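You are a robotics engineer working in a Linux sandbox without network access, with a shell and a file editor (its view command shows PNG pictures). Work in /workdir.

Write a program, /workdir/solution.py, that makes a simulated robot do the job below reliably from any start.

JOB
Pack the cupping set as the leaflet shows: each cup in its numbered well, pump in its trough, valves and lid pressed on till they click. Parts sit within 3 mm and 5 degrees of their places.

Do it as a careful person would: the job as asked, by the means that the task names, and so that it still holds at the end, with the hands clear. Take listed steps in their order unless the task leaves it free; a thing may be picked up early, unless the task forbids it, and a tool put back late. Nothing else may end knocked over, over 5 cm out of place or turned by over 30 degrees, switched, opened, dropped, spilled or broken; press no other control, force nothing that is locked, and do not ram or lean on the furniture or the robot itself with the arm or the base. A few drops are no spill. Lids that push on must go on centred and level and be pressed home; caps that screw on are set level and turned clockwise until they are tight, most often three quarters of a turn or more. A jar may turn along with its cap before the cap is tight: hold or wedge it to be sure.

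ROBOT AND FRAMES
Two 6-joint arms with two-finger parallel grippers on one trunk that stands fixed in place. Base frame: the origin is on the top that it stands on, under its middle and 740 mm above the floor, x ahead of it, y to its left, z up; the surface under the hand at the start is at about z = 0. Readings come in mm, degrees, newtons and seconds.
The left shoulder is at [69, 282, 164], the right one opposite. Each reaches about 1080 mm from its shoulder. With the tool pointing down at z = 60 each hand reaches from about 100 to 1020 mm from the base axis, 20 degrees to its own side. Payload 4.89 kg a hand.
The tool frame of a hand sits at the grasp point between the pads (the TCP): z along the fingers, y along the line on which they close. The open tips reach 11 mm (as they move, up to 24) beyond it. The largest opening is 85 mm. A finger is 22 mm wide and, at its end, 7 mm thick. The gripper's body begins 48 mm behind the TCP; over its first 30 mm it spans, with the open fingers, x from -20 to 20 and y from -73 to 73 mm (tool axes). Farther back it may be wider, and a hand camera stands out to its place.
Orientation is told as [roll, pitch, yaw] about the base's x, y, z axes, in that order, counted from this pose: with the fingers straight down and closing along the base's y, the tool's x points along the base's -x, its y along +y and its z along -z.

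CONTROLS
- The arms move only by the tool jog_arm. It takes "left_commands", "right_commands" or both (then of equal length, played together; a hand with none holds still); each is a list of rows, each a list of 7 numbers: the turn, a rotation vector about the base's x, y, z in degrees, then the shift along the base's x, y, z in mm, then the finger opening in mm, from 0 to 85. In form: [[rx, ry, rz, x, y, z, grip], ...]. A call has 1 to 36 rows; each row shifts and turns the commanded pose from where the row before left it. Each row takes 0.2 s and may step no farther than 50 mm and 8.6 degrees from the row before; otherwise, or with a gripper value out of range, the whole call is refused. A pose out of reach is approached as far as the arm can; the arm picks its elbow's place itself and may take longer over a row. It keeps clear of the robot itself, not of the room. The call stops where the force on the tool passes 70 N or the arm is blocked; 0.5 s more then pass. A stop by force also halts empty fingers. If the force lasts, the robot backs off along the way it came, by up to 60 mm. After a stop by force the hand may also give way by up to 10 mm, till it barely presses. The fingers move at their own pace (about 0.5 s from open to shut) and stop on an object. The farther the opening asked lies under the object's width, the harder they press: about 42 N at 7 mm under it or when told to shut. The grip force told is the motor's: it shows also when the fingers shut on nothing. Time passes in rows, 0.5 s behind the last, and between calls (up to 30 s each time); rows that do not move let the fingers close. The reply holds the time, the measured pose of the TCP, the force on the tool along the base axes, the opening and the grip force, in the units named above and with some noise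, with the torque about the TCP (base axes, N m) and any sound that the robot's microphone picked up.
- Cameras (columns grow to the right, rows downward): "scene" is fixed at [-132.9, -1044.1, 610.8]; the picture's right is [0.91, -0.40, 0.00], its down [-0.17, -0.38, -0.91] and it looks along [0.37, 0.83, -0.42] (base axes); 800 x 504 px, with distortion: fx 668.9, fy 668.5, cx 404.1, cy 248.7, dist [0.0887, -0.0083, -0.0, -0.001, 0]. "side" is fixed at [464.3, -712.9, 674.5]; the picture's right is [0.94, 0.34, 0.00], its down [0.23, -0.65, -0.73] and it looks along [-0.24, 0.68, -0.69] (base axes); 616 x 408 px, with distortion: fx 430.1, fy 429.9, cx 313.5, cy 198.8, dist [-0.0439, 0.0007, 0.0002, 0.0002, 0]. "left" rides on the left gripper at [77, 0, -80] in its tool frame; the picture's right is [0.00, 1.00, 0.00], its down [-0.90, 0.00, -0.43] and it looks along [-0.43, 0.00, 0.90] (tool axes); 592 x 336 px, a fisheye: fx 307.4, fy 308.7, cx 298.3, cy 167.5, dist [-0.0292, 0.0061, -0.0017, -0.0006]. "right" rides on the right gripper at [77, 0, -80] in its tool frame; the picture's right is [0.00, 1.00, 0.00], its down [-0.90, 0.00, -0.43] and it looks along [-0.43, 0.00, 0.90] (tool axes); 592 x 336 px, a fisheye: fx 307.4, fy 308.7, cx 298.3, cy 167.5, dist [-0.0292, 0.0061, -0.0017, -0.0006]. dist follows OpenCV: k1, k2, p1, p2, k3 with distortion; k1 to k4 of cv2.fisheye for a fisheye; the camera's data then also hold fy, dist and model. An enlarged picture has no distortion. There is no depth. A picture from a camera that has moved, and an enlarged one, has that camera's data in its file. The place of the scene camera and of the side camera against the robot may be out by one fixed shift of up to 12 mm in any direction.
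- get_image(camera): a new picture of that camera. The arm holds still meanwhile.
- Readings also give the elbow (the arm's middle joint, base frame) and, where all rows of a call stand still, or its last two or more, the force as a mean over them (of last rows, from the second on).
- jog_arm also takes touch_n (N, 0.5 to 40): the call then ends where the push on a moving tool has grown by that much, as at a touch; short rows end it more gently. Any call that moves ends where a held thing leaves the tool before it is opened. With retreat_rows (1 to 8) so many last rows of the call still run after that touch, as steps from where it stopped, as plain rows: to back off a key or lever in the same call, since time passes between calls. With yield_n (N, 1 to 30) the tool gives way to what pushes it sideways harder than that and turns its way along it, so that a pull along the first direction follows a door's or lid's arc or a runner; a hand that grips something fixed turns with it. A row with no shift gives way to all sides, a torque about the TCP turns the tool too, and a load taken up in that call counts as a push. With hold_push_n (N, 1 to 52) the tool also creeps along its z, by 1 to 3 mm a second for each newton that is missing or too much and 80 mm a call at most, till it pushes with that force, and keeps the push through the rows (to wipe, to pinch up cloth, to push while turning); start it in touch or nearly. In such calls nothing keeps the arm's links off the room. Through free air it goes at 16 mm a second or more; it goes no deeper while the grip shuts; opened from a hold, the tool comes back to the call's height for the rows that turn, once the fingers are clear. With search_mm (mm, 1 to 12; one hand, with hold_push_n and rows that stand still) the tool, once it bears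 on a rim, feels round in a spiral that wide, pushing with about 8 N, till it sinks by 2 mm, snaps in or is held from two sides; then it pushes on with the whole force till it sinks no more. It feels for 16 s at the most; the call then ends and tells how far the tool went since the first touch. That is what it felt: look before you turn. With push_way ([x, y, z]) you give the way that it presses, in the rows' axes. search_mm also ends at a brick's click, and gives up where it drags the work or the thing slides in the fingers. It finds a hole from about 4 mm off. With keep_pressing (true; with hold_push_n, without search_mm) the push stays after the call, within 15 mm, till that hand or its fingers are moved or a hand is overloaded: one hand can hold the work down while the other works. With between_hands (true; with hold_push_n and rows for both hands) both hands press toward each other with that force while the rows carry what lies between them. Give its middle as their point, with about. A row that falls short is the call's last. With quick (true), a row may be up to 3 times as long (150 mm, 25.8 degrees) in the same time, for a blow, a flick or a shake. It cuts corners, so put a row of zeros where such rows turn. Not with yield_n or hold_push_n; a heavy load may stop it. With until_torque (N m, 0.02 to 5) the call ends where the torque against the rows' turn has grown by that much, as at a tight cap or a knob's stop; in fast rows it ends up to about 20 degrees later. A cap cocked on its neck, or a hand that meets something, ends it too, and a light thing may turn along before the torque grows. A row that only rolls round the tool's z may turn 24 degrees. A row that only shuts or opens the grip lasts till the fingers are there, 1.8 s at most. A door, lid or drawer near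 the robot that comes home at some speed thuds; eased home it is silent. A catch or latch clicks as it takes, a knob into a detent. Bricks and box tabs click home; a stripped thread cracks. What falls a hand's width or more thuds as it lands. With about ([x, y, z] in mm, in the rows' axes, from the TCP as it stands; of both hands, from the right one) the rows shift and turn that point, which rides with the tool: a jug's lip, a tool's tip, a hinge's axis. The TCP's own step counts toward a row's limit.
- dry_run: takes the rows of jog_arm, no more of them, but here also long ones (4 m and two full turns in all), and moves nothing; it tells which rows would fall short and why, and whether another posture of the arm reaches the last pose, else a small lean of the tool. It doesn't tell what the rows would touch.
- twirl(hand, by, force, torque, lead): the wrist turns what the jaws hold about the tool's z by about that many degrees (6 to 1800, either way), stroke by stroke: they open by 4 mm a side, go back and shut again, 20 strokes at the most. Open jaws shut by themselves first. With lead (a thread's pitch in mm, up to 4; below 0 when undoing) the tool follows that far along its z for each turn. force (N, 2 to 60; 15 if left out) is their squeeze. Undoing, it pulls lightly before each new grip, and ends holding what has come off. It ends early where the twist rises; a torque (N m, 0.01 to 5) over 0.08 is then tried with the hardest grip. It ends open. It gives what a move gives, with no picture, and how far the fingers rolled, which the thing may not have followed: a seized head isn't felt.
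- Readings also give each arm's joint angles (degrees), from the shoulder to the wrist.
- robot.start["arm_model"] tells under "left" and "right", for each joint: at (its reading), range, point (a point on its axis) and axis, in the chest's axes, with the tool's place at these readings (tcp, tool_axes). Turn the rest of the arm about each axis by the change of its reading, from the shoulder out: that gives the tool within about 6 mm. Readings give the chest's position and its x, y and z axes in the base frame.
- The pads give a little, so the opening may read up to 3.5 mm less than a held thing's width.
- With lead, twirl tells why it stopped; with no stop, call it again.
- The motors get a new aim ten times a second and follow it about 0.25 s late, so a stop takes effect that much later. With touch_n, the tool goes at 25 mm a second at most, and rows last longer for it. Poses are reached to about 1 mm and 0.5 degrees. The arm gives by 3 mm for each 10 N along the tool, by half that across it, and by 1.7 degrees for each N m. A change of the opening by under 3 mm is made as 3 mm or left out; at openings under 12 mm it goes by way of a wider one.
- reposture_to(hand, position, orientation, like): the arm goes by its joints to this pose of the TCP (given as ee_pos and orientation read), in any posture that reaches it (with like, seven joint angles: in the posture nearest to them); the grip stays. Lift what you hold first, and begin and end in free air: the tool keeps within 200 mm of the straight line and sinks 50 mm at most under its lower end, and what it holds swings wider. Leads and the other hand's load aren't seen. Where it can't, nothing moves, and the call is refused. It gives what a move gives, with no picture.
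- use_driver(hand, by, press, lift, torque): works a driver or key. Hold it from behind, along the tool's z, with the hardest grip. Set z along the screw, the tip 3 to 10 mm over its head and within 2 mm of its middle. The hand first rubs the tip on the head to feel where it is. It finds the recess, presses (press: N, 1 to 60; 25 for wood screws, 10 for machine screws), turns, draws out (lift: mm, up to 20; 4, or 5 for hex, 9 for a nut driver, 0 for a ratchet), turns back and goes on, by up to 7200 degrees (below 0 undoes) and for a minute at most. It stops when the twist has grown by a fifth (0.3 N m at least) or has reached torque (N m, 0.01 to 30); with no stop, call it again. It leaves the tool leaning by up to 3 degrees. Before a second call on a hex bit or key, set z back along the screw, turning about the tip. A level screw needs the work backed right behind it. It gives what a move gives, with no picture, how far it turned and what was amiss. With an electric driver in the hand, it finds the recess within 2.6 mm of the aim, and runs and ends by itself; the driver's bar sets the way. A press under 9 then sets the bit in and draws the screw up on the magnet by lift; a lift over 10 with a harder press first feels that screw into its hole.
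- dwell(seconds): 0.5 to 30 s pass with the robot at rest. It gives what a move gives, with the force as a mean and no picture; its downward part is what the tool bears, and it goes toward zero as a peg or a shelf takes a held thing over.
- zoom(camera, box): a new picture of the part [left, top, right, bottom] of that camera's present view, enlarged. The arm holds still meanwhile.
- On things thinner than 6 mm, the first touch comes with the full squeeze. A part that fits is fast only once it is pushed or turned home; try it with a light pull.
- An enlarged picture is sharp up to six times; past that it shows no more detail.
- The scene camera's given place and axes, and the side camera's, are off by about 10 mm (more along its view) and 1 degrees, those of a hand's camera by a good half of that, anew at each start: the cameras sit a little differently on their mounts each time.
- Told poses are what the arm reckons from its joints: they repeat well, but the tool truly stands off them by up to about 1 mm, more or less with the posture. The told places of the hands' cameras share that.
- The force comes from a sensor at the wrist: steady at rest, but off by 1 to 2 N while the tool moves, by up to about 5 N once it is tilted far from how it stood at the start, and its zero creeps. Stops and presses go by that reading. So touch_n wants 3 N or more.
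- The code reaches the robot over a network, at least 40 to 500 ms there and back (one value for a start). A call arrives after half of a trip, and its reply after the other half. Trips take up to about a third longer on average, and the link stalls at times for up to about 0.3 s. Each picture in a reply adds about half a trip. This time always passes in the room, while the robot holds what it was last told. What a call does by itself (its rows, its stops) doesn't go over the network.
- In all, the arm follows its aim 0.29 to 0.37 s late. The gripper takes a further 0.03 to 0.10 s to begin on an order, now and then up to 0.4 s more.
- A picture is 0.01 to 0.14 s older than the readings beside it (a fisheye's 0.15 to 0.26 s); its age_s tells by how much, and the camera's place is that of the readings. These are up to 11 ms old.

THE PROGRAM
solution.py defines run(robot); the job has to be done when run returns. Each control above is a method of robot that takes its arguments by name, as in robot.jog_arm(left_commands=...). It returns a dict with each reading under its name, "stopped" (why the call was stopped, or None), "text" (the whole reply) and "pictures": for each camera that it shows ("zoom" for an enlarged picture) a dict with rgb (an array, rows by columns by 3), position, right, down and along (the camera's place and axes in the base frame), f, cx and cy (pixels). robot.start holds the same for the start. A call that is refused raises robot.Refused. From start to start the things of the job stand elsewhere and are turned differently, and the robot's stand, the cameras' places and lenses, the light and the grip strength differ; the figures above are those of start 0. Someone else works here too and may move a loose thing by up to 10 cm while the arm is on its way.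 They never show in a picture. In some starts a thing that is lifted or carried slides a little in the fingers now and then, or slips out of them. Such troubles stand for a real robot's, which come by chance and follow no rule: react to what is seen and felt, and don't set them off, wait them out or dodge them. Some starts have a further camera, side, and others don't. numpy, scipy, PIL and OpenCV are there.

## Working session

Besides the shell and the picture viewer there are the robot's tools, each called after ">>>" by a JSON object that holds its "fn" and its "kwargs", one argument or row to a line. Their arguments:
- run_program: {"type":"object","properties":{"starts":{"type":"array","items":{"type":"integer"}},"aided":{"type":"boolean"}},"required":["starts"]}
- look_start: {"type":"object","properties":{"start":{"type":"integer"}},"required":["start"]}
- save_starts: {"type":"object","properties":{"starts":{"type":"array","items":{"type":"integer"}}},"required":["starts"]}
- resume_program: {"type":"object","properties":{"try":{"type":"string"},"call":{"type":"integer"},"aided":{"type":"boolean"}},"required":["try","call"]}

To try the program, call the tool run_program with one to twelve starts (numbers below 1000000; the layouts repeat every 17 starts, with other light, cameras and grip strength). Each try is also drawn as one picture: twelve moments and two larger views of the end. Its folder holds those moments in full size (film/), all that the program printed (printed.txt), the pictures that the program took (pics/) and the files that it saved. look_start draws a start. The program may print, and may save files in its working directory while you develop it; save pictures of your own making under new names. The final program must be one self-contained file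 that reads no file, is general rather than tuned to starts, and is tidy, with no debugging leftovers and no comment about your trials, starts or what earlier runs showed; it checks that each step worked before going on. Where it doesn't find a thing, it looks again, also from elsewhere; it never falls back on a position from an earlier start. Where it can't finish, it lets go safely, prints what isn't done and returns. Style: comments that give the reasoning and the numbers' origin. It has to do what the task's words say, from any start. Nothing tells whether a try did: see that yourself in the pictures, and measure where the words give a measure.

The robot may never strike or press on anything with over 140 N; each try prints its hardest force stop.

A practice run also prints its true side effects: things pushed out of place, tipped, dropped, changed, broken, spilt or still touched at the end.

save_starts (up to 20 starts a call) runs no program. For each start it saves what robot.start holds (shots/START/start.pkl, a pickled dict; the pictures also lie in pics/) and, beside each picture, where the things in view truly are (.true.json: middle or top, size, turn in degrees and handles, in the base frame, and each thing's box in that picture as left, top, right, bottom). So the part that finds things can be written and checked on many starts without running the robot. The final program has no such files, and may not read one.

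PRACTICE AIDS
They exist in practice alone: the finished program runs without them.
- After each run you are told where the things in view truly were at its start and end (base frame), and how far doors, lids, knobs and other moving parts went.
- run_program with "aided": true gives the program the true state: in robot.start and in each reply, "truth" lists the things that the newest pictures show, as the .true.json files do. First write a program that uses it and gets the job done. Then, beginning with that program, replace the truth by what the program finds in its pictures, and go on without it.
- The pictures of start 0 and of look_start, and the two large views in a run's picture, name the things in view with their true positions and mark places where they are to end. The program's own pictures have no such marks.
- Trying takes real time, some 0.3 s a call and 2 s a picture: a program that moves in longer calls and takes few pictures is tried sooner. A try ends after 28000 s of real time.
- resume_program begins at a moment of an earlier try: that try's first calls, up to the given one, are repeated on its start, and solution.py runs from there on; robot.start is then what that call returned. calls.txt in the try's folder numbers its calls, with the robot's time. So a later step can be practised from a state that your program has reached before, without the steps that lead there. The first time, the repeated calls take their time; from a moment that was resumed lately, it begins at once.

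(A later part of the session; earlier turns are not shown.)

>>> {"fn": "run_program", "kwargs": {
  "starts": [32,34,36,20],
  "aided": true
}}

```text
start 32: the program ran to its end; ended at 290 s after 185 calls; force stops 0; side effects: none; picture: runs/028_start32/film.png
truly, at the start (base frame, mm): cupping case middle [345.0, -36.0, 17.0], turned 166.0 degrees; largest suction cup middle [415.0, -454.0, 36.0], turned -99.0 degrees; large suction cup middle [440.0, -296.0, 36.0], turned -99.0 degrees; middle suction cup middle [337.0, -407.0, 36.0], turned -99.0 degrees; small suction cup middle [433.0, -376.0, 36.0], turned -99.0 degrees; smallest suction cup middle [357.0, -308.0, 36.0], turned -99.0 degrees; hand suction pump middle [267.0, 236.0, 18.0], turned -89.0 degrees; yellow valve middle [264.0, -257.0, 15.0], turned 81.0 degrees; yellow valve middle [257.0, -302.0, 15.0], turned 81.0 degrees; yellow valve middle [250.0, -348.0, 15.0], turned 81.0 degrees; yellow valve middle [243.0, -393.0, 15.0], turned 81.0 degrees; yellow valve middle [236.0, -439.0, 15.0], turned 81.0 degrees; cupping case lid middle [467.0, 290.0, 60.0], turned -161.0 degrees; black pump tray middle [352.0, 233.0, 7.0], turned -89.0 degrees; cupping set leaflet middle [644.0, -145.0, 133.0], turned -90.0 degrees; black cupping tray middle [334.0, -361.0, 6.0], turned -99.0 degrees
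truly, at the end (base frame, mm): cupping case middle [345.0, -36.0, 17.0], turned 166.0 degrees; largest suction cup middle [415.0, -454.0, 36.0], turned -99.0 degrees; large suction cup middle [440.0, -296.0, 36.0], turned -99.0 degrees; middle suction cup middle [337.0, -407.0, 36.0], turned -99.0 degrees; small suction cup middle [433.0, -376.0, 36.0], turned -99.0 degrees; smallest suction cup middle [357.0, -308.0, 36.0], turned -99.0 degrees; hand suction pump middle [385.0, -6.0, 31.0], turned 167.0 degrees; yellow valve middle [264.0, -257.0, 15.0], turned 81.0 degrees; yellow valve middle [257.0, -302.0, 15.0], turned 81.0 degrees; yellow valve middle [250.0, -348.0, 15.0], turned 81.0 degrees; yellow valve middle [243.0, -393.0, 15.0], turned 81.0 degrees; yellow valve middle [236.0, -439.0, 15.0], turned 81.0 degrees; cupping case lid middle [345.0, -36.0, 74.0], turned 166.0 degrees
144 Setback: the pump does not sit in its place.
285 The cupping set is packed.

start 34: the program ran to its end; ended at 243 s after 149 calls; force stops 0; side effects: none; picture: runs/028_start34/film.png
truly, at the start (base frame, mm): cupping case middle [282.0, 50.0, 17.0], turned -27.0 degrees; largest suction cup middle [387.0, -381.0, 36.0], turned -107.0 degrees; large suction cup middle [433.0, -228.0, 36.0], turned -107.0 degrees; middle suction cup middle [316.0, -323.0, 36.0], turned -107.0 degrees; small suction cup middle [415.0, -306.0, 36.0], turned -107.0 degrees; smallest suction cup middle [349.0, -229.0, 36.0], turned -107.0 degrees; hand suction pump middle [273.0, 325.0, 18.0], turned 73.0 degrees; yellow valve middle [264.0, -165.0, 15.0], turned 73.0 degrees; yellow valve middle [251.0, -209.0, 15.0], turned 73.0 degrees; yellow valve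 middle [238.0, -253.0, 15.0], turned 73.0 degrees; yellow valve middle [225.0, -297.0, 15.0], turned 73.0 degrees; yellow valve middle [211.0, -341.0, 15.0], turned 73.0 degrees; cupping case lid middle [421.0, 365.0, 62.0], turned -92.0 degrees; cupping set leaflet middle [635.0, 40.0, 133.0], turned -90.0 degrees; black pump tray middle [367.0, 366.0, 7.0], turned -92.0 degrees; black cupping tray middle [319.0, -277.0, 6.0], turned -107.0 degrees
truly, at the end (base frame, mm): cupping case middle [282.0, 50.0, 17.0], turned -27.0 degrees; largest suction cup middle [387.0, -381.0, 36.0], turned -107.0 degrees; large suction cup middle [433.0, -228.0, 36.0], turned -107.0 degrees; middle suction cup middle [316.0, -323.0, 36.0], turned -107.0 degrees; small suction cup middle [415.0, -306.0, 36.0], turned -107.0 degrees; smallest suction cup middle [349.0, -229.0, 36.0], turned -107.0 degrees; hand suction pump middle [236.0, 29.0, 31.0], turned -27.0 degrees; yellow valve middle [264.0, -165.0, 15.0], turned 73.0 degrees; yellow valve middle [251.0, -209.0, 15.0], turned 73.0 degrees; yellow valve middle [238.0, -253.0, 15.0], turned 73.0 degrees; yellow valve middle [225.0, -297.0, 15.0], turned 73.0 degrees; yellow valve middle [211.0, -341.0, 15.0], turned 73.0 degrees; cupping case lid middle [282.0, 50.0, 74.0], turned -27.0 degrees
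238 The cupping set is packed.

start 36: the program ran to its end; ended at 209 s after 164 calls; force stops 0; side effects: none; picture: runs/028_start36/film.png
truly, at the start (base frame, mm): cupping case middle [320.0, 130.0, 17.0], turned 22.0 degrees; largest suction cup middle [412.0, -243.0, 36.0], turned -92.0 degrees; large suction cup middle [418.0, -83.0, 36.0], turned -92.0 degrees; middle suction cup middle [329.0, -205.0, 36.0], turned -92.0 degrees; small suction cup middle [420.0, -163.0, 36.0], turned -92.0 degrees; smallest suction cup middle [337.0, -105.0, 36.0], turned -92.0 degrees; hand suction pump middle [275.0, 465.0, 18.0], turned 100.0 degrees; yellow valve middle [239.0, -64.0, 15.0], turned 88.0 degrees; yellow valve middle [237.0, -110.0, 15.0], turned 88.0 degrees; yellow valve middle [235.0, -156.0, 15.0], turned 88.0 degrees; yellow valve middle [234.0, -202.0, 15.0], turned 88.0 degrees; yellow valve middle [232.0, -248.0, 15.0], turned 88.0 degrees; cupping case lid middle [410.0, 445.0, 62.0], turned -90.0 degrees; cupping set leaflet middle [633.0, 155.0, 133.0], turned -93.0 degrees; black pump tray middle [355.0, 445.0, 7.0], turned -90.0 degrees; black cupping tray middle [320.0, -159.0, 6.0], turned -92.0 degrees
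truly, at the end (base frame, mm): cupping case middle [320.0, 130.0, 17.0], turned 22.0 degrees; largest suction cup middle [412.0, -243.0, 36.0], turned -92.0 degrees; large suction cup middle [418.0, -83.0, 36.0], turned -92.0 degrees; middle suction cup middle [329.0, -205.0, 36.0], turned -92.0 degrees; small suction cup middle [420.0, -163.0, 36.0], turned -92.0 degrees; smallest suction cup middle [337.0, -105.0, 36.0], turned -92.0 degrees; hand suction pump middle [305.0, 81.0, 31.0], turned 22.0 degrees; yellow valve middle [239.0, -64.0, 15.0], turned 88.0 degrees; yellow valve middle [237.0, -110.0, 15.0], turned 88.0 degrees; yellow valve middle [235.0, -156.0, 15.0], turned 88.0 degrees; yellow valve middle [234.0, -202.0, 15.0], turned 88.0 degrees; yellow valve middle [232.0, -248.0, 15.0], turned 88.0 degrees; cupping case lid middle [320.0, 130.0, 74.0], turned -158.0 degrees
97 Setback: the pump is no longer under the fingers.
204 The cupping set is packed.

start 20: the program ran to its end; ended at 200 s after 139 calls; force stops 0; side effects: none; picture: runs/028_start20/film.png
truly, at the start (base frame, mm): cupping case middle [333.0, 230.0, 17.0], turned -176.0 degrees; largest suction cup middle [379.0, -177.0, 36.0], turned -93.0 degrees; large suction cup middle [388.0, -17.0, 36.0], turned -93.0 degrees; middle suction cup middle [296.0, -137.0, 36.0], turned -93.0 degrees; small suction cup middle [388.0, -97.0, 36.0], turned -93.0 degrees; smallest suction cup middle [307.0, -37.0, 36.0], turned -93.0 degrees; hand suction pump middle [268.0, 573.0, 18.0], turned -105.0 degrees; yellow valve middle [209.0, 5.0, 15.0], turned 87.0 degrees; yellow valve middle [206.0, -40.0, 15.0], turned 87.0 degrees; yellow valve middle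 [204.0, -86.0, 15.0], turned 87.0 degrees; yellow valve middle [201.0, -132.0, 15.0], turned 87.0 degrees; yellow valve middle [198.0, -178.0, 15.0], turned 87.0 degrees; cupping case lid middle [441.0, 529.0, 59.0], turned -88.0 degrees; black pump tray middle [355.0, 545.0, 7.0], turned -90.0 degrees; cupping set leaflet middle [635.0, 240.0, 133.0], turned -90.0 degrees; black cupping tray middle [288.0, -91.0, 6.0], turned -93.0 degrees
truly, at the end (base frame, mm): cupping case middle [333.0, 230.0, 17.0], turned -176.0 degrees; largest suction cup middle [379.0, -177.0, 36.0], turned -93.0 degrees; large suction cup middle [388.0, -17.0, 36.0], turned -93.0 degrees; middle suction cup middle [296.0, -137.0, 36.0], turned -93.0 degrees; small suction cup middle [388.0, -97.0, 36.0], turned -93.0 degrees; smallest suction cup middle [307.0, -37.0, 36.0], turned -93.0 degrees; hand suction pump middle [363.0, 273.0, 31.0], turned -177.0 degrees; yellow valve middle [209.0, 5.0, 15.0], turned 87.0 degrees; yellow valve middle [206.0, -40.0, 15.0], turned 87.0 degrees; yellow valve middle [204.0, -86.0, 15.0], turned 87.0 degrees; yellow valve middle [201.0, -132.0, 15.0], turned 87.0 degrees; yellow valve middle [198.0, -178.0, 15.0], turned 87.0 degrees; cupping case lid middle [333.0, 230.0, 74.0], turned 4.0 degrees
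196 The cupping set is packed.
```

```bash
cd /workdir; ls; ls runs | tail -20; wc -l src/*; cat build.sh
```

```text
build.sh
dev
mont.py
pics
runs
shots
solution.py
src
start0
view
024_start1
024_start12
024_start2
025_start1
025_start20
025_start3
026_start4
026_start9
027_start30
027_start31
027_start32
027_start33
027_start34
027_start35
027_start36
027_start46
028_start20
028_start32
028_start34
028_start36
  352 src/a_geometry.py
  191 src/b_vision.py
  151 src/c_finding.py
  193 src/d_arm.py
   89 src/e_grips.py
  507 src/f_job.py
 1483 total
#!/bin/sh
# build.sh [dev]
cd /workdir; cat src/[a-z]_*.py > solution.py; [ "$1" = dev ] && cat dev/tail.py >> solution.py; python -c "import solution" && wc -l solution.py
```

```bash
cd /workdir; cat src/a_geometry.py src/b_vision.py
```

```text
"""Packs the cupping set: five cups, five valves, the pump and the lid.

Everything is found with the hand cameras, by fitting the outlines of the parts to the edges
in the pictures. Lengths are in mm, angles in degrees, poses are 4 x 4 matrices.
"""
import contextlib
import copy
import functools
import itertools
from collections import namedtuple

import cv2
import numpy as np
from scipy.optimize import least_squares
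from scipy.spatial import ConvexHull
from scipy.spatial.transform import Rotation

UP = np.array([0.0, 0.0, 1.0])
DOWN = np.diag([-1.0, 1.0, -1.0])  # the tool's axes at orientation [0, 0, 0]


# ---------------------------------------------------------------- poses

def turn(vector):
    return Rotation.from_rotvec(vector, degrees=True).as_matrix()


def turn_vector(matrix):
    return Rotation.from_matrix(matrix[:3, :3]).as_rotvec(degrees=True)


def frame(place=(0, 0, 0), axes=np.eye(3)):
    pose = np.eye(4)
    pose[:3, :3], pose[:3, 3] = axes, place
    return pose


def level(place, yaw=0.0):
    return frame(place, turn(UP * yaw))


def tool_axes(yaw, pitch=0.0, roll=0.0):
    return Rotation.from_euler("xyz", [roll, pitch, yaw], degrees=True).as_matrix() @ DOWN


def inverse(pose):
    return frame(-pose[:3, :3].T @ pose[:3, 3], pose[:3, :3].T)


def apply(pose, points):
    return np.asarray(points, float) @ pose[:3, :3].T + pose[:3, 3]


def shifted(pose, shift):
    return frame(pose[:3, 3] + shift, pose[:3, :3])


def nudged(pose, step, axes=np.eye(3)):
    """The pose shifted by step[:3] and turned on the spot by step[3:], both in the given axes."""
    return frame(pose[:3, 3] + axes @ step[:3], turn(axes @ step[3:]) @ pose[:3, :3])


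def wrapped(angle):
    return (angle + 180) % 360 - 180


def heading(vector):
    return np.degrees(np.arctan2(vector[1], vector[0]))


def tilt(pose):
    return np.degrees(np.arccos(np.clip(pose[2, 2], -1, 1)))


def length(vector):
    return float(np.linalg.norm(vector))


def unit(vectors):
    return vectors / np.maximum(np.linalg.norm(vectors, axis=-1, keepdims=True), 1e-9)


def first(entry):
    return entry[0]


def best(results):
    """Of results that begin with their support, the one that the pictures bear out most."""
    return max(results, key=first)


# ---------------------------------------------------------------- shapes

def circle(count):
    angles = np.arange(count) * 2 * np.pi / count
    return np.column_stack([np.cos(angles), np.sin(angles), np.zeros(count)])


def lathe(profile, count=40):
    """Points of a round body about z, from its profile of (radius, height)."""
    return np.vstack([circle(count) * radius + UP * z for radius, z in profile])


def block(xs, ys, zs, rounding=0.0):
    """Points of a box between the given bounds, with rounded edges."""
    inner = [(low + rounding, high - rounding) for low, high in (xs, ys, zs)]
    corners = np.array(list(itertools.product(*inner)))
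    if not rounding:
        return corners
    octant = unit(np.array([v for v in itertools.product(range(4), repeat=3) if sum(v) == 3]))
    return np.vstack([c + rounding * octant * np.sign(c - corners.mean(0)) for c in corners])


SEE_THROUGH = ("glass", "clear")


class Solid:
    """A convex piece of a part. Its tint names the colour by which its outline shows."""

    def __init__(self, points, tint=None):
        self.points, self.tint = np.asarray(points, float), tint
        self.planes = np.unique(ConvexHull(self.points).equations.round(4), axis=0)

    def entry(self, eye, points):
        """Where the rays from the eye enter the solid: 1 is at the points, inf is a miss."""
        height = self.planes[:, :3] @ eye + self.planes[:, 3]
        rate = (points - eye) @ self.planes[:, :3].T
        crossing = -height / np.where(np.abs(rate) < 1e-9, 1e-9, rate)
        enters = np.where(rate < 0, crossing, -np.inf).max(1)
        leaves = np.where(rate >= 0, crossing, np.inf).min(1)
        return np.where((enters < leaves) & (leaves > 0), enters, np.inf)

    def gap(self, points):
        """A lower bound of the points' distances from the solid."""
        return (points @ self.planes[:, :3].T + self.planes[:, 3]).max(1)

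    def outline(self, pixels):
        """Evenly spaced points on the silhouette, and its outward normals in the picture."""
        order = cv2.convexHull(pixels.astype(np.float32), returnPoints=False)[:, 0]
        following = np.roll(order, -1)
        sides = pixels[following] - pixels[order]
        sizes = np.maximum(np.linalg.norm(sides, axis=1), 1e-6)
        ends = np.cumsum(sizes)
        count = int(np.clip(ends[-1] / 7, 12, 110))
        along = (np.arange(count) + 0.5) * ends[-1] / count
        side = np.searchsorted(ends, along)
        share = ((ends[side] - along) / sizes[side])[:, None]
        points = self.points[order[side]] * share + self.points[following[side]] * (1 - share)
        normals = unit(sides[side, ::-1] * [1, -1])
        outward = np.sign(((pixels[order[side]] - pixels[order].mean(0)) * normals).sum(1))
        return points, normals * outward[:, None]


class Part:
    """A thing made of convex solids. It is spotted by those of its tint, and gripped across its width."""

    def __init__(self, name, solids, tint, width=0.0):
        self.name, self.solids, self.tint, self.width = name, solids, tint, width
        self.points = np.vstack([solid.points for solid in solids])
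        self.middle = (self.points.min(0) + self.points.max(0)) / 2
        self.radius = np.linalg.norm(self.points - self.middle, axis=1).max()

    def edges(self, view, pose):
        """The edges that a view should show: (points in the part's frame, normals, tint)."""
        eye = apply(inverse(pose), view.eye)
        found = []
        for solid in self.solids:
            if solid.tint is None:
                continue
            points, normals = solid.outline(view.project(apply(pose, solid.points)))
            shown = view.shows(apply(pose, points))
            for other in self.solids:
                if other is solid:
                    continue
                if other.tint == solid.tint or solid.tint in SEE_THROUGH:
                    shown &= np.isinf(other.entry(eye, points))  # no clear edge against the other
                elif other.tint not in SEE_THROUGH:
                    shown &= other.entry(eye, points) > 0.995
            found.append((points[shown], normals[shown], solid.tint))
        return found


# The sizes below were measured on the set itself.
TRAY_FLOOR = 4.0     # the trays' floors above the table
WELL_FLOOR = 6.0     # the case's well floors, insert top and lip top above its foot
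INSERT_TOP = 26.0
LIP_TOP = 34.0
LIP_INSIDE = (124.0, 74.0)
WELLS = [(-88, 36, 30), (-19, 36, 27), (44, 36, 24), (99, 36, 21), (99, -36, 18)]  # x, y, radius
TROUGH = [(-115.2, -69.5), (-96.2, -69.5), (-96.2, -55.5), (52.8, -55.5),
          (52.8, -24.5), (-96.2, -24.5), (-96.2, -10.5), (-115.2, -10.5)]
CUP_HEIGHT = 64.0
VALVE_SEAT = 56.0    # a valve's foot above its cup's foot, once it has clicked
VALVE_HEIGHT = 22.0
PUMP_SEAT = (-31.5, -40.0, 31.0)  # the middle of the pump's axis in the case's frame
PUMP_BALANCE = -7.0  # the heavy handle draws its centre of mass this far back
LID_HEIGHT = 95.0


def cup_part(number):
    """A cup stands on a ring 1 mm narrower than its well; its frame is at the middle of its foot."""
    radius = WELLS[number - 1][2] - 2.0
    ring = lathe([(radius + 0.4, 0), (radius + 1, 0.8), (radius + 1, 4.3), (radius + 0.3, 5)])
    dome = [((radius - 0.4) * np.cos(a), 40 + 16.3 * np.sin(a)) for a in np.radians([0, 23, 45, 68, 80])]
    nipple = lathe([(4.4, 56), (4.4, 61), (3, CUP_HEIGHT)], 24)
    solids = [Solid(ring, "glass"), Solid(lathe([(radius - 0.4, 3)] + dome), "clear"), Solid(nipple, "plain")]
    return Part(f"cup {number}", solids, "glass", width=2 * radius)


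def pump_part():
    """The pump lies along its x, with the nozzle ahead; its frame is at the middle of its axis."""
    def along_x(profile):
        return lathe(profile, 32)[:, [2, 0, 1]]
    return Part("pump", [Solid(block((-82, -66), (-28, 28), (-14, 14), 3), "red"),
                         Solid(along_x([(3.5, -66), (3.5, -40)])),
                         Solid(along_x([(12, -40), (14, -38), (14, 58), (12, 62)]), "plain"),
                         Solid(along_x([(14.2, 30), (14.2, 50)]), "teal"),
                         Solid(along_x([(8.5, 62), (8.5, 81), (7.5, 82)]), "red")], "red", width=28)


CUPS = [cup_part(number) for number in range(1, 6)]
VALVE = Part("valve", [Solid(lathe([(7.45, 0), (7.45, 13), (6.45, 14)]), "yellow"),
                       Solid(lathe([(2.5, 14), (2.5, 18)], 16), "yellow"),
                       Solid(lathe([(3.2, 18), (4, 19), (4, 21), (3.2, VALVE_HEIGHT)], 24), "yellow")],
             "yellow", width=15)
ROUND = CUPS + [VALVE]
PUMP = pump_part()
LID = Part("lid", [Solid(block((-47.5, 47.5), (-7.5, 7.5), (80, LID_HEIGHT), 3.3), "teal"),
                   Solid(block((-47.5, -35.5), (-7.5, 7.5), (64, 83), 3), "teal"),
                   Solid(block((35.5, 47.5), (-7.5, 7.5), (64, 83), 3), "teal"),
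                   Solid(block((-128, 128), (-78, 78), (0, 64.5), 3.5), "glass"),
                   Solid(block((-130, 130), (-80, 80), (0, 5)), "glass")], "teal", width=16)


class Case(Part):
    """The case shows best by the edges of its white insert: the lip, the wells and the trough."""

    def __init__(self):
        walls = [block((-130, 130), (side * 77 - 3, side * 77 + 3), (0, LIP_TOP)) for side in (-1, 1)]
        walls += [block((side * 127 - 3, side * 127 + 3), (-80, 80), (0, LIP_TOP)) for side in (-1, 1)]
        insert = Solid(block((-124, 124), (-74, 74), (0, INSERT_TOP)))
        super().__init__("case", [Solid(wall, "teal") for wall in walls] + [insert], "teal")

    @staticmethod
    def polygon(corners):
        """Points along a counter-clockwise polygon, short of its corners, and outward normals."""
        points, normals = [], []
        for a, b in zip(np.array(corners, float), np.roll(corners, -1, axis=0)):
            way, size = unit(b - a), length(b - a)
            for t in np.linspace(3, size - 3, max(2, int(size / 4.5))):
                points.append([*(a + t * way), INSERT_TOP])
                normals.append([way[1], -way[0], 0])
        return np.array(points), np.array(normals)

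    def edges(self, view, pose):
        eye = apply(inverse(pose), view.eye)
        x, y = LIP_INSIDE
        lip, outward = self.polygon([(-x, -y), (x, -y), (x, y), (-x, y)])
        lip[((eye - lip) * outward).sum(1) > 0, 2] = LIP_TOP  # seen from outside, it hides its foot
        trough, away = self.polygon(TROUGH)
        rims = np.vstack([circle(40) * r + [x, y, INSERT_TOP] for x, y, r in WELLS])
        found = []
        for points, dark, tint in ((lip, outward, "white"), (trough, -away, "hollow"),
                                   (rims, -np.tile(circle(40), (len(WELLS), 1)), "hollow")):
            shown = view.shows(apply(pose, points + dark))
            if tint == "hollow":  # a wall seen almost edge on blurs its rim with its foot
                slope = ((eye - points) * dark).sum(1) / (eye[2] - INSERT_TOP)
                shown &= (slope < 0.02) | (slope > 0.12)
            here = view.project(apply(pose, points))
            tangents = view.project(apply(pose, points + 0.1 * np.cross(UP, dark))) - here
            normals = unit(tangents[:, ::-1] * [1, -1])
            side = view.project(apply(pose, points + 0.1 * dark)) - here
            normals *= np.sign((side * normals).sum(1))[:, None]
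            found.append((points[shown], normals[shown], tint))
        return found


CASE = Case()
Thing = namedtuple("Thing", "part pose")


def middle_of(thing):
    return apply(thing.pose, thing.part.middle)


def is_lying(thing):
    return thing.part in ROUND and tilt(thing.pose) > 45


def lying(part, yaw, slant=93):
    """A round part on its side, with its middle over the origin, its top towards yaw and its x down."""
    axes = turn(UP * yaw) @ turn([0, slant, 0])
    return frame([*-(axes @ part.middle)[:2], -(part.points @ axes[2]).min()], axes)


# ---------------------------------------------------------------- the gripper

def fingertip(opening):
    """How far the tips reach beyond the TCP: they swing on links 57 mm long, from 11 to 24 mm."""
    return np.sqrt(57.15 ** 2 - (opening / 2 - 5.5) ** 2) - 32.6


def finger_points(opening):
    """The corners of the pads and of the links behind them, in the tool's frame."""
    half, tip = opening / 2, fingertip(opening)
    swing = np.radians(40.4) - np.arcsin((half - 5.5) / 57.15)
    elbow = (37.5 + 31.5 * np.cos(swing) + 4.1 * np.sin(swing),
             -83.5 + 31.5 * np.sin(swing) - 4.1 * np.cos(swing))
    pad = [(11, half, tip), (11, half + 7, tip), (11, half + 12, tip - 22),
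           (11, half, tip - 38), (11, half + 14, tip - 38)]
    links = [(13.5, half + 1, tip - 38), (13.5, half + 14, tip - 34), (13.5, half + 31, tip - 48),
             (13.5, *elbow), (20, half + 1, tip - 50), (20, 7, -75), (20, 37, -90)]
    return [np.array([(sx * x, sy * y, z) for x, y, z in piece for sx in (-1, 1)])
            for piece in (pad, links) for sy in (-1, 1)]


def palm_points():
    return [block((-30, 30), (-40, 40), (-90, -58)), lathe([(45, -90), (45, -240)], 12)]


CAMERA_POINTS = block((40, 100), (-25, 25), (-110, -68))
HAND_BULK = np.vstack(palm_points() + [CAMERA_POINTS])


@functools.cache
def hand_cloud(opening):
    """Points all over the skin of the hand and of its camera, for judging clearances."""
    cloud = []
    for corners in finger_points(opening) + palm_points() + [CAMERA_POINTS]:
        pitch = 4 if corners[:, 2].max() > -50 else 9
        ticks = [np.linspace(low, high, int((high - low) / pitch) + 2)
                 for low, high in zip(corners.min(0), corners.max(0))]
        grid = np.array(list(itertools.product(*ticks)))
        planes = Solid(corners).planes
        heights = grid @ planes[:, :3].T + planes[:, 3]
        height = heights.max(1)
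        on_skin = grid - height[:, None] * planes[heights.argmax(1), :3]
        cloud += [corners, on_skin[(height < 0.1) & (height > -0.8 * pitch)]]
    return np.vstack(cloud)


def clearance(tool, opening, things, enough=10.0):
    """The least gap between the hand and the things, as far as it is under enough."""
    cloud, least = apply(tool, hand_cloud(opening)), enough
    for part, pose in things:
        local = apply(inverse(pose), cloud)
        for solid in part.solids:
            near = ((local > solid.points.min(0) - least) & (local < solid.points.max(0) + least)).all(1)
            least = solid.gap(local[near]).min(initial=least)
            if least < 0:
                return least
    return least


# ---------------------------------------------------------------- pictures

# The hand cameras as told: at [77, 0, -80] in the tool's frame, tipped towards the fingers.
CAMERA = frame([77, 0, -80], np.array([[0, 1, 0], [-0.9029, 0, -0.4298], [-0.4298, 0, 0.9029]]).T)

# For each tint: the mix of red, green and blue that falls at its outline, the blur in pixels, and
# the least slope per pixel that stands out from the grain.
TINTS = {"white": ((1, 0, 0), 1.0, 3.0), "hollow": ((1, 0, 0), 1.0, 2.0),
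         "plain": ((0.4, 0.4, 0.2), 1.0, 1.5), "red": ((1, -0.7, -0.3), 1.3, 2.0),
         "yellow": ((0.6, 0.4, -1), 1.3, 1.5), "teal": ((-1, 0.6, 0.4), 1.3, 1.2),
         "glass": ((-1, 0.6, 0.4), 1.8, 0.55), "clear": ((0.4, 0.4, 0.2), 1.0, 1.2)}
EITHER_WAY = ("plain", "clear")  # these may be darker or brighter than what lies behind them


def sample(image, pixels):
    """Bilinear values of an image at an array of pixel places of shape (rows, columns, 2)."""
    return cv2.remap(image, pixels.astype(np.float32), None, cv2.INTER_LINEAR)


class View:
    """An enlarged picture from a hand's camera, with the place that it was taken from."""

    def __init__(self, picture, tcp, opening, mount):
        axes = np.column_stack([picture[key] for key in ("right", "down", "along")])
        self.tool = frame(tcp, axes @ CAMERA[:3, :3].T)  # finer than the orientation reading
        self.focal, self.centre = picture["f"], np.array([picture["cx"], picture["cy"]])
        hand = finger_points(opening) + palm_points()
        self.blockers = [(inverse(self.tool), Solid(points)) for points in hand]
        self.place_camera(mount)
        self.rgb = picture["rgb"]
        self.size = np.array(self.rgb.shape[1::-1])
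        self.maps = {}
        # The table and the insert are near grey, so the brighter dull pixels show the colour cast.
        few = cv2.resize(self.rgb, (64, 64), interpolation=cv2.INTER_AREA).reshape(-1, 3) + 1.0
        dull = few[(few.min(1) > 0.7 * few.max(1)) & (few.max(1) < 250)]
        bright = dull[dull[:, 1] >= np.percentile(dull[:, 1], 70)] if len(dull) else np.ones((1, 3))
        self.gains = 1 / np.median(bright / bright.mean(1, keepdims=True), axis=0)

    def place_camera(self, mount):
        """mount: how far the camera truly sits from its told place, as a step in the tool's axes."""
        self.camera = self.tool @ nudged(CAMERA, mount)
        self.eye = self.camera[:3, 3]

    def project(self, points, camera=None):
        camera = self.camera if camera is None else camera
        local = (np.asarray(points) - camera[:3, 3]) @ camera[:3, :3]
        return self.focal * local[..., :2] / np.maximum(local[..., 2:], 1.0) + self.centre

    def on_plane(self, pixel, height):
        ray = self.camera[:3, :3] @ [*(pixel - self.centre), self.focal]
        return self.eye + ray * (height - self.eye[2]) / ray[2]

    def scale(self, point):
        """Pixels for each mm at that point."""
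        return self.focal / max(1.0, (point - self.eye) @ self.camera[:3, 2])

    def past(self, things):
        """The same view, knowing that these things hide what is behind them; flat glass does not."""
        view = copy.copy(self)
        view.blockers = self.blockers + [(inverse(pose), solid) for part, pose in things
                                         for solid in part.solids if solid.tint != "glass"]
        return view

    def shows(self, points):
        """Which of the points lie in the picture and are not hidden."""
        pixels = self.project(points)
        shown = ((pixels > 5) & (pixels < self.size - 6)).all(1)
        for back, solid in self.blockers:
            shown[shown] = solid.entry(apply(back, self.eye), apply(back, points[shown])) > 1
        return shown

    def share_shown(self, thing):
        return np.mean([self.shows(apply(thing.pose, solid.points)).mean() for solid in thing.part.solids])

    def colour(self, tint, blur=0.0):
        mix, least_blur, _ = TINTS[tint]
        image = self.rgb.astype(np.float32) @ (self.gains * mix).astype(np.float32)
        return cv2.GaussianBlur(image, (0, 0), max(blur, least_blur))

    def share_in(self, pixels, hues, saturation):
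        """The share of the pixels whose hue lies in that range, in degrees, and is that strong at least."""
        colours = sample(self.rgb, pixels[None]) * self.gains
        hue, strength, _ = cv2.cvtColor(colours.astype(np.float32), cv2.COLOR_RGB2HSV)[0].T
        return np.mean((hue > hues[0]) & (hue < hues[1]) & (strength > saturation))

    def slopes(self, tint, blur=0.0):
        """The tint's gradient, in units of the least slope that counts as an edge."""
        _, least_blur, least_slope = TINTS[tint]
        blur = max(round(blur), least_blur)
        if (tint, blur) not in self.maps:
            image = self.colour(tint, blur) * np.float32(blur / least_blur / least_slope / 8)
            self.maps[tint, blur] = np.dstack([cv2.Sobel(image, -1, 1, 0), cv2.Sobel(image, -1, 0, 1)])
        return self.maps[tint, blur]

    def agreement(self, pixels, normals, tint, blur):
        """From 0 to 1: how well the picture has edges at the pixels, across those normals."""
        slopes = sample(self.slopes(tint, blur), pixels)
        fall = -(slopes * normals.astype(np.float32)).sum(-1)
        fall = np.abs(fall) if tint in EITHER_WAY else np.maximum(fall, 0)
        strength = np.hypot(slopes[..., 0], slopes[..., 1]) + 1e-6
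        return (fall / strength) ** 4 * strength / (strength + 2)

    def nearest_edges(self, pixels, normals, tint, reach):
        """The edges within reach along the normals, and which of the pixels have one."""
        steps = np.linspace(-reach - 1, reach + 1, 41)
        slopes = sample(self.slopes(tint), pixels[:, None] + steps[:, None] * normals[:, None])
        fall = -(slopes * normals[:, None]).sum(-1)
        fall = np.abs(fall) if tint in EITHER_WAY else fall
        before, here, after = fall[:, :-2], fall[:, 1:-1], fall[:, 2:]
        square = here > 0.8 * np.hypot(slopes[:, 1:-1, 0], slopes[:, 1:-1, 1])
        peak = (here > before) & (here >= after) & (here > 1) & square
        merit = peak * np.sqrt(np.abs(here)) * (1 - 0.6 * (steps[1:-1] / (reach + 1)) ** 2)
        chosen = (np.arange(len(pixels)), merit.argmax(1))
        bend = np.minimum(before - 2 * here + after, -1e-6)[chosen]
        between = np.clip(0.5 * (before - after)[chosen] / bend, -1, 1)
        offsets = steps[1:-1][chosen[1]] + between * (steps[1] - steps[0])
        return pixels + offsets[:, None] * normals, peak[chosen]


def slide(view, part, pose, reach):
    """Slides the part's outline over the picture, by up to reach mm, to where it fits best."""
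    middle = apply(pose, part.middle)
    scale = view.scale(middle)
    spacing = max(2.0, reach * scale / 14)
    steps = np.arange(-14, 15) * spacing
    steps = steps[np.abs(steps) <= reach * scale + 1]
    shifts = np.array(list(itertools.product(steps, steps)))
    total, count = np.zeros(len(shifts)), 0
    for points, normals, tint in part.edges(view, pose):
        if len(points):
            pixels = view.project(apply(pose, points[::2])) + shifts[:, None]
            total += view.agreement(pixels, normals[::2], tint, 0.7 * spacing).sum(1)
            count += pixels.shape[1]
    target = view.on_plane(view.project(middle) + shifts[total.argmax()], middle[2])
    return total.max() / max(count, 10), shifted(pose, target - middle)


def match(view, part, pose, reach):
    """Pairs the part's edge points with the picture's: (points, normals, pixels), and how many
    points were looked for."""
    pairs, wanted = [(np.zeros((0, 3)), np.zeros((0, 2)), np.zeros((0, 2)))], 0
    for points, normals, tint in part.edges(view, pose):
        if len(points):
            pixels, found = view.nearest_edges(view.project(apply(pose, points)), normals, tint, reach)
            pairs.append((points[found], normals[found], pixels[found]))
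            wanted += len(points)
    return [np.vstack(column) for column in zip(*pairs)], wanted


def misses(view, pose, pairs, camera=None):
    points, normals, pixels = pairs
    return ((view.project(apply(pose, points), camera) - pixels) * normals).sum(1)


def fit(views, part, expected, spread, guess=None, axes=np.eye(3), reach=2.5):
    """Refines a pose until the outline lies on the edges of the views.

    spread holds how far the pose may be from the expected one (shift and turn in the given axes);
    reach, how far the guess may be off. Returns the share of the outline borne out, and the pose.
    """
    pivot = frame(part.middle)
    start = expected @ pivot
    step = np.zeros(6)
    if guess is not None:
        step = np.r_[axes.T @ ((guess @ pivot) - start)[:3, 3], axes.T @ turn_vector(guess @ inverse(expected))]

    def posed(step):
        return nudged(start, step, axes) @ inverse(pivot)

    for share in (1, 1, 0.6, 0.6, 0.4, 0.3, 0.3):
        normal = np.diag(1 / np.square(spread, dtype=float))
        pull = -normal @ step
        borne_out = wanted = 0
        for view in views:
            scale = view.scale(apply(posed(step), part.middle))
            grain = max(0.6, 0.15 * scale)  # edges are good to about 0.6 pixel, the sizes to 0.15 mm
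            window = max(3 * grain, share * reach * scale)
            pairs, count = match(view, part, posed(step), window)
            miss = misses(view, posed(step), pairs)
            rates = np.column_stack([misses(view, posed(step + 0.01 * e), pairs) - miss
                                     for e in np.eye(6)]) / 0.01
            # Neighbouring points err alike, so a view counts as no more than 40 of them.
            weights = 40 / max(40, len(miss)) / grain ** 2 / (1 + (3 * miss / window) ** 2) ** 2
            normal += rates.T @ (rates * weights[:, None])
            pull -= rates.T @ (weights * miss)
            borne_out += np.sum(np.abs(miss) < 2 * grain)
            wanted += count
        step += np.linalg.solve(normal, pull)
    return borne_out / max(wanted, 12), posed(step)
```

```bash
cd /workdir; cat src/c_finding.py src/d_arm.py
```

```text
# ---------------------------------------------------------------- finding things

# The table between the arms' feet and the leaflet, which has drawings of all the parts on it.
CELL = 3.0
TABLE = np.dstack(np.meshgrid(np.arange(90, 590, CELL), np.arange(-750, 750, CELL), indexing="ij"))
BORNE_OUT = 0.45  # a part bears out 0.6 to 0.9 of its outline, a wrong guess less than 0.4


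def stances(part):
    """The ways in which a part may rest on a level surface, with its middle over the origin."""
    if part is PUMP:
        return [level((0, 0, 14), yaw) for yaw in range(0, 360, 6)]
    if part is LID:
        return [level((0, 0, 0), yaw) for yaw in range(0, 180, 6)]
    if part is CASE:
        return [level((0, 0, 0), yaw) for yaw in range(0, 360, 4)]
    return [np.eye(4)]


def fallen_stances(part):
    """The wider cups may roll on over their shoulder, and rest on dome and nipple at 145 degrees."""
    slants = (93, 145) if part in CUPS[:3] else (93,)
    return [lying(part, yaw, slant) for yaw in range(0, 360, 15) for slant in slants]


def stencil(part, stance):
    """The part's coloured pieces as seen from above, against their surroundings."""
    half = int((part.radius + 25) / CELL)
    image = np.zeros((2 * half + 1, 2 * half + 1), np.float32)
    for solid in part.solids:
        if solid.tint == part.tint:
            cells = np.round(apply(stance, solid.points)[:, 1::-1] / CELL).astype(np.int32) + half
            cv2.fillConvexPoly(image, cv2.convexHull(cells), 1)
    kernel = image - cv2.GaussianBlur(image, (0, 0), 12 / CELL)
    return kernel / (kernel * image).sum()


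def seeds(view, part, poses, floor, most):
    """The places on the table where the part's colour has its shape: for each, the likeliest poses."""
    coloured = np.vstack([solid.points for solid in part.solids if solid.tint == part.tint])
    height = apply(poses[0], part.middle if part in CUPS else coloured.mean(0))[2]
    points = np.dstack([TABLE, np.full(TABLE.shape[:2], floor + height)])
    plan = sample(view.colour(part.tint, 1.5), view.project(points))
    shown = view.shows(points.reshape(-1, 3)).reshape(plan.shape)
    plan = np.where(shown, np.maximum(plan, 0), 0).astype(np.float32)
    responses = np.array([cv2.filter2D(plan, -1, stencil(part, pose)) for pose in poses])
    best = responses.max(0)
    peaks = np.argwhere((best == cv2.dilate(best, np.ones((7, 7)))) & (best > 4 * TINTS[part.tint][2]))
    for row, column in sorted(peaks, key=lambda peak: -best[tuple(peak)])[:most]:
        order = np.argsort(-responses[:, row, column])[:4]
        yield [shifted(poses[i], [*TABLE[row, column], floor]) for i in order]


def resting_spread(thing, slack, rise):
    lean = 3.0 if thing.part is LID or is_lying(thing) else 0.3  # these may rest on the edge of a tray
    return [slack, slack, rise, lean, lean, 6]


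def home_in(view, part, guess, slack, rise):
    """Fits a resting part that is within slack of the guess, and within rise of its height."""
    results = []
    for change in (0, -0.5, 0.5, -1, 1) if rise > 5 else [0]:
        pose = slide(view, part, shifted(guess, UP * change * rise), slack)[1]
        spread = resting_spread(Thing(part, pose), slack, rise)
        rough = fit([view], part, pose, spread, reach=min(6.0, max(2.5, 0.12 * part.radius)))[1]
        results.append(fit([view], part, pose, spread, rough))
        if results[-1][0] > 0.85:
            break
    return best(results)


def has_colour(view, thing):
    """Small outlines also fit folds of cloth, the case's edges and the leaflet's drawings. But only
    a cup's ring is sky blue, and only a valve is yellow with no more yellow around it."""
    part, pose = thing
    points, normals, _ = part.edges(view, pose)[0]
    if len(points) < 4:
        return False
    middle = middle_of(thing)
    inside = view.project(apply(pose, points)) - 1.2 * view.scale(middle) * normals
    if part is not VALVE:
        return view.share_in(inside, (195, 225), 0.1) > 0.4
    around = view.project(middle + np.vstack([circle(24) * radius for radius in (18, 25, 32)]))
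    return view.share_in(inside, (30, 70), 0.25) > 0.5 and view.share_in(around, (30, 70), 0.25) < 0.2


def examine(view, guesses, slack, rise):
    """Fits the three guesses whose outlines suit the picture best. Yields (support, thing)."""
    tries = [(*slide(view, part, pose, slack), part) for part, pose in guesses]
    for score, pose, part in sorted(tries, key=first, reverse=True)[:3]:
        if score > 0.25 and view.share_shown(Thing(part, pose)) > 0.55:
            support, pose = home_in(view, part, pose, min(6, slack / 2), rise)
            if part not in ROUND or has_colour(view, Thing(part, pose)):
                yield support, Thing(part, pose)


def find_all(view, kinds, floor, rise, fallen=None):
    """The things of these like kinds that a view shows, as (support, thing), the surest first.

    fallen names a kind that is also looked for lying on its side.
    """
    typical = kinds[len(kinds) // 2]
    found = []
    for poses in seeds(view, typical, stances(typical), floor, 12 if typical in ROUND else 4):
        here = list(examine(view, itertools.product(kinds, poses), 12, rise))
        if fallen in kinds and fallen in ROUND and max(map(first, here), default=0) < 0.75:
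            guesses = [(fallen, shifted(pose, poses[0][:3, 3])) for pose in fallen_stances(fallen)]
            # Its colour may be strongest at one end. With more ways to fit by chance, it has to fit better.
            here += [(support - 0.1, thing) for support, thing in examine(view, guesses, 0.8 * fallen.radius, rise)]
        found += here
    kept = []
    for support, thing in sorted(found, key=first, reverse=True):
        if support > BORNE_OUT and not any(overlap(thing, other) for _, other in kept):
            kept.append((support, thing))
    return kept


def overlap(one, other):
    """Whether two finds of like kinds cannot be two things: there is one pump, one lid, one case."""
    room = 0.4 * (one.part.width + other.part.width) if one.part in ROUND else np.inf
    return length((middle_of(one) - middle_of(other))[:2]) < room


def calibrate(views, poses):
    """Finds the camera's true place on the hand from views of the case at several turns and heights.

    poses holds the case as fitted in each view alone. Returns the mount, the case's pose, and the
    least share of the case's edges that these explain in any view.
    """
    guess = level([*np.mean([pose[:2, 3] for pose in poses], axis=0), 0], heading(poses[0][:2, 0]))
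    # The arm stands off its told poses by about 0.3 mm and 0.07 degrees, differently in each view.
    spread = np.r_[[8] * 3, [1] * 3, 20, 20, 5, np.tile([0.3] * 3 + [0.07] * 3, len(views))]

    def unpack(values):
        cameras = [nudged(view.tool @ nudged(CAMERA, values[:6]), step)
                   for view, step in zip(views, values[9:].reshape(-1, 6))]
        return nudged(guess, np.r_[values[6:8], 0, 0, 0, values[8]]), cameras

    def errors(values):
        case, cameras = unpack(values)
        return [misses(view, case, pair, camera) for view, pair, camera in zip(views, pairs, cameras)]

    pairs, wanted = zip(*[match(view, CASE, pose, 2.0) for view, pose in zip(views, poses)])
    values = least_squares(lambda v: np.concatenate(errors(v) + [v / spread]), np.zeros(len(spread)),
                           loss="soft_l1").x
    if np.abs(values[9:] / spread[9:]).max() > 6:
        return values[:6], unpack(values)[0], 0.0
    support = min(np.sum(np.abs(miss) < 1.2) / count for miss, count in zip(errors(values), wanted))
    return values[:6], unpack(values)[0], support


# ---------------------------------------------------------------- the arms

class Mishap(Exception):
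    """A step went wrong in a way that another try may mend."""


class NoRoom(Mishap):
    """This arm cannot get at something; the other one might."""


class Arm:
    """One arm. pose is the tool as measured, aim as commanded; load is in the tool's frame."""

    WRIST = 242.0    # from the TCP back to the wrist's centre, by the arm's model
    NEAREST = 250.0  # with the wrist nearer to its own foot than this, the arm meets itself

    def __init__(self, robot, name):
        self.robot, self.name = robot, name
        self.side = 1 if name == "left" else -1
        self.foot = np.array([60.0, 420.0 * self.side])
        self.lens = robot.start["pictures"][name]
        self.mount = np.zeros(6)
        self.load, self.sounds = None, ""
        self.read(robot.start)
        self.aim, self.grip = self.pose, 85.0

    def read(self, reply):
        roll, pitch, yaw = reply[f"{self.name}_orientation"]
        self.pose = frame(reply[f"{self.name}_ee_pos"], tool_axes(yaw, pitch, roll))
        self.opening = reply[f"{self.name}_opening"]
        self.sounds += str(reply.get("heard", ""))

    def carried(self):
        return [Thing(self.load.part, self.pose @ self.load.pose)] if self.load else []

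    def look(self, target=None, size=np.inf):
        """An enlarged picture that reaches size mm around the target, or of all that is ahead."""
        extent = np.array(self.lens["rgb"].shape[1::-1])
        middle, half = extent / 2, extent.min() / 2
        if target is not None:
            ray = apply(inverse(self.pose @ nudged(CAMERA, self.mount)), target)
            angle = np.arctan2(length(ray[:2]), ray[2])  # a fisheye spreads angles evenly
            half = min(half, self.lens["f"] * size / length(ray))
            middle = [self.lens["cx"], self.lens["cy"]] + self.lens["f"] * angle * unit(ray[:2])
            middle = np.clip(middle, half, extent - half)
        box = [int(round(edge)) for edge in (*(middle - half), *(middle + half))]
        picture = self.robot.zoom(camera=self.name, box=box)["pictures"]["zoom"]
        return View(picture, self.pose[:3, 3], self.opening, self.mount)

    # ---- paths

    def outward(self, pose):
        """From the arm's foot to its wrist, seen from above."""
        return apply(pose, [0, 0, -self.WRIST])[:2] - self.foot

    def bearing(self, pose):
        """The heading of the arm's plane; the wrist stands 133 mm beside it."""
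        out = self.outward(pose)
        return heading(out) + self.side * np.degrees(np.arcsin(min(1, 133 / length(out))))

    def wrist_height(self, pose):
        """Of the wrist's lower joint: the next one is 100 mm from the centre, and sinks as the tool points out."""
        fingers = turn(-UP * self.bearing(pose)) @ pose[:3, 2]
        return apply(pose, [0, 0, -self.WRIST])[2] - 100 * max(0, unit(fingers[[0, 2]])[0])

    def twist(self, pose):
        """The tool's yaw, counted within the last joint's one turn, and its lean at that yaw."""
        quaternion = Rotation.from_matrix(pose[:3, :3] @ DOWN).as_quat()
        yaw, middle = np.degrees(2 * np.arctan2(quaternion[2], quaternion[3])), self.bearing(pose)
        return middle + wrapped(yaw - middle), turn_vector(turn(-UP * yaw) @ pose[:3, :3] @ DOWN)

    def route(self, start, goal, step, swing):
        """Poses along a straight line that bends round the arm's foot, at most step and swing apart."""
        (yaw, lean), (end_yaw, end_lean) = self.twist(start), self.twist(goal)
        ring = min(300, length(self.outward(start)), length(self.outward(goal)))

        def pose_at(t):
            axes = turn(UP * (yaw + t * (end_yaw - yaw))) @ turn(lean + t * (end_lean - lean)) @ DOWN
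            pose = frame(start[:3, 3] + t * (goal - start)[:3, 3], axes)
            out = self.outward(pose)
            return shifted(pose, np.r_[unit(out) * max(0, ring - length(out)), 0])

        shares = np.linspace(0, 1, 31)
        shifts = np.linalg.norm(np.diff([pose_at(t)[:3, 3] for t in shares], axis=0), axis=1)
        turns = (abs(end_yaw - yaw) + length(end_lean - lean)) / len(shifts)
        effort = np.r_[0, np.cumsum(np.maximum(shifts / step, turns / swing) + 1e-9)]
        marks = np.linspace(0, effort[-1], int(effort[-1]) + 2)[1:]
        return [pose_at(t) for t in np.interp(marks, effort, shares)]

    def rows(self, goals, step=45.0, swing=8.0):
        """The rows that lead through the goals. The robot rounds them to a tenth, so this does too."""
        pose, rows = self.aim, []
        for goal in goals:
            for way in self.route(pose, goal, step, swing):
                row = np.round(np.r_[turn_vector(way @ inverse(pose)), (way - pose)[:3, 3]], 1)
                pose = nudged(pose, np.roll(row, 3))
                rows.append([*row.tolist(), self.grip])
        return rows

    def reaches(self, *goals):
        """A move that falls short may stray anywhere, so every long one is asked about first."""
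        rows = self.rows(goals, step=120, swing=25)
        try:
            return "every row is in reach" in self.robot.dry_run(**{f"{self.name}_commands": rows})["text"]
        except self.robot.Refused:
            return False

    # ---- moves

    def still(self, count):
        return [[0.0] * 6 + [self.grip]] * count

    def jog(self, rows, **options):
        """Plays the rows; returns whether a touch ended them. Any other stop is a mishap."""
        for chunk in (rows[i:i + 36] for i in range(0, len(rows), 36)):
            reply = self.robot.jog_arm(**{f"{self.name}_commands": chunk}, **options)
            self.read(reply)
            for row in chunk:
                self.aim = nudged(self.aim, np.roll(row[:6], 3))
            astray = length((self.aim - self.pose)[:3, 3]) > 12 and "hold_push_n" not in options
            if reply["stopped"] or astray:
                self.aim = self.pose
            if self.load and self.opening < self.load.part.width - 4.5:
                name, self.load = self.load.part.name, None
                raise Mishap(f"the {name} left the fingers")
            if reply["stopped"] and "touch_n" in options:
                return True
            if reply["stopped"] or astray:
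                raise Mishap(reply["stopped"] or f"the {self.name} arm fell short")
        return False

    def move(self, *goals, step=45.0):
        """Two still rows let the arm, which lags by a third of a second, arrive before a picture."""
        self.jog(self.rows(goals, step) + self.still(2))

    def travel(self, goal, grip=None):
        """A move through free air, if need be by way of a pose that is well inside the arm's range."""
        roomy = frame((400, 250 * self.side, 300), DOWN)
        for goals in ([goal], [roomy, goal]):
            if self.reaches(*goals):
                self.grip = self.grip if grip is None else float(grip)
                return self.move(*goals)
        raise NoRoom(f"the {self.name} arm finds no way")

    def rise_to(self, height):
        if self.aim[2, 3] < height - 1:
            self.move(shifted(self.aim, UP * (height - self.aim[2, 3])), step=30)

    def feel_to(self, goal, step=15.0):
        """Moves slowly; returns whether it met something. 5 N is well over the sensor's 2 N of error."""
        start, way = self.aim, unit((goal - self.aim)[:3, 3])
        touched = self.jog(self.rows([goal], step), touch_n=5)
        if touched:  # the robot then aims at the point of the line that the tool has come to
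            self.aim = frame(start[:3, 3] + way * (way @ (self.pose - start)[:3, 3]), goal[:3, :3])
        return touched

        self.grip = float(opening)
        self.jog(self.still(4))

    def settle(self, goal, point, leeway):
        """Brings a point of the tool's frame over its place at the goal to within 0.4 mm.

        The joints stick by up to 0.8 mm and 0.5 degrees, so small corrections alone do nothing.
        Each try backs off and comes in the same way, last of all straight down.
        """
        aim = goal
        for _ in range(5):
            above = shifted(aim, UP * 8)
            self.move(nudged(above, np.array([3, -3, 0, 0, 0, 1.5])), above, above, aim, step=6)
            slant = turn_vector(goal @ inverse(self.pose))
            error = apply(goal, point) - apply(self.pose, point)
            if length(error[:2]) < 0.4 and length(slant) < leeway:
                return
            pivot = frame(point)
            aim = nudged(aim @ pivot, 0.8 * np.r_[error, slant]) @ inverse(pivot)

    def press(self, forces):
        """Pushes straight down, harder each time, until a catch snaps; then lifts off."""
        for force in forces:
            self.jog(self.still(8), hold_push_n=force, push_way=[0, 0, -1])
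            if self.clicked():
                break
        # The arm gives by 0.37 mm for each newton, and its aim has crept that far beyond the tool.
        self.aim = shifted(self.pose, -UP * 0.37 * force)
        self.read(self.robot.jog_arm(**{f"{self.name}_commands": self.rows([shifted(self.pose, UP * 12)], 12)
                                        + self.still(2)}))
        self.aim = self.pose

    def clicked(self):
        return "snap" in self.sounds or "click" in self.sounds
```

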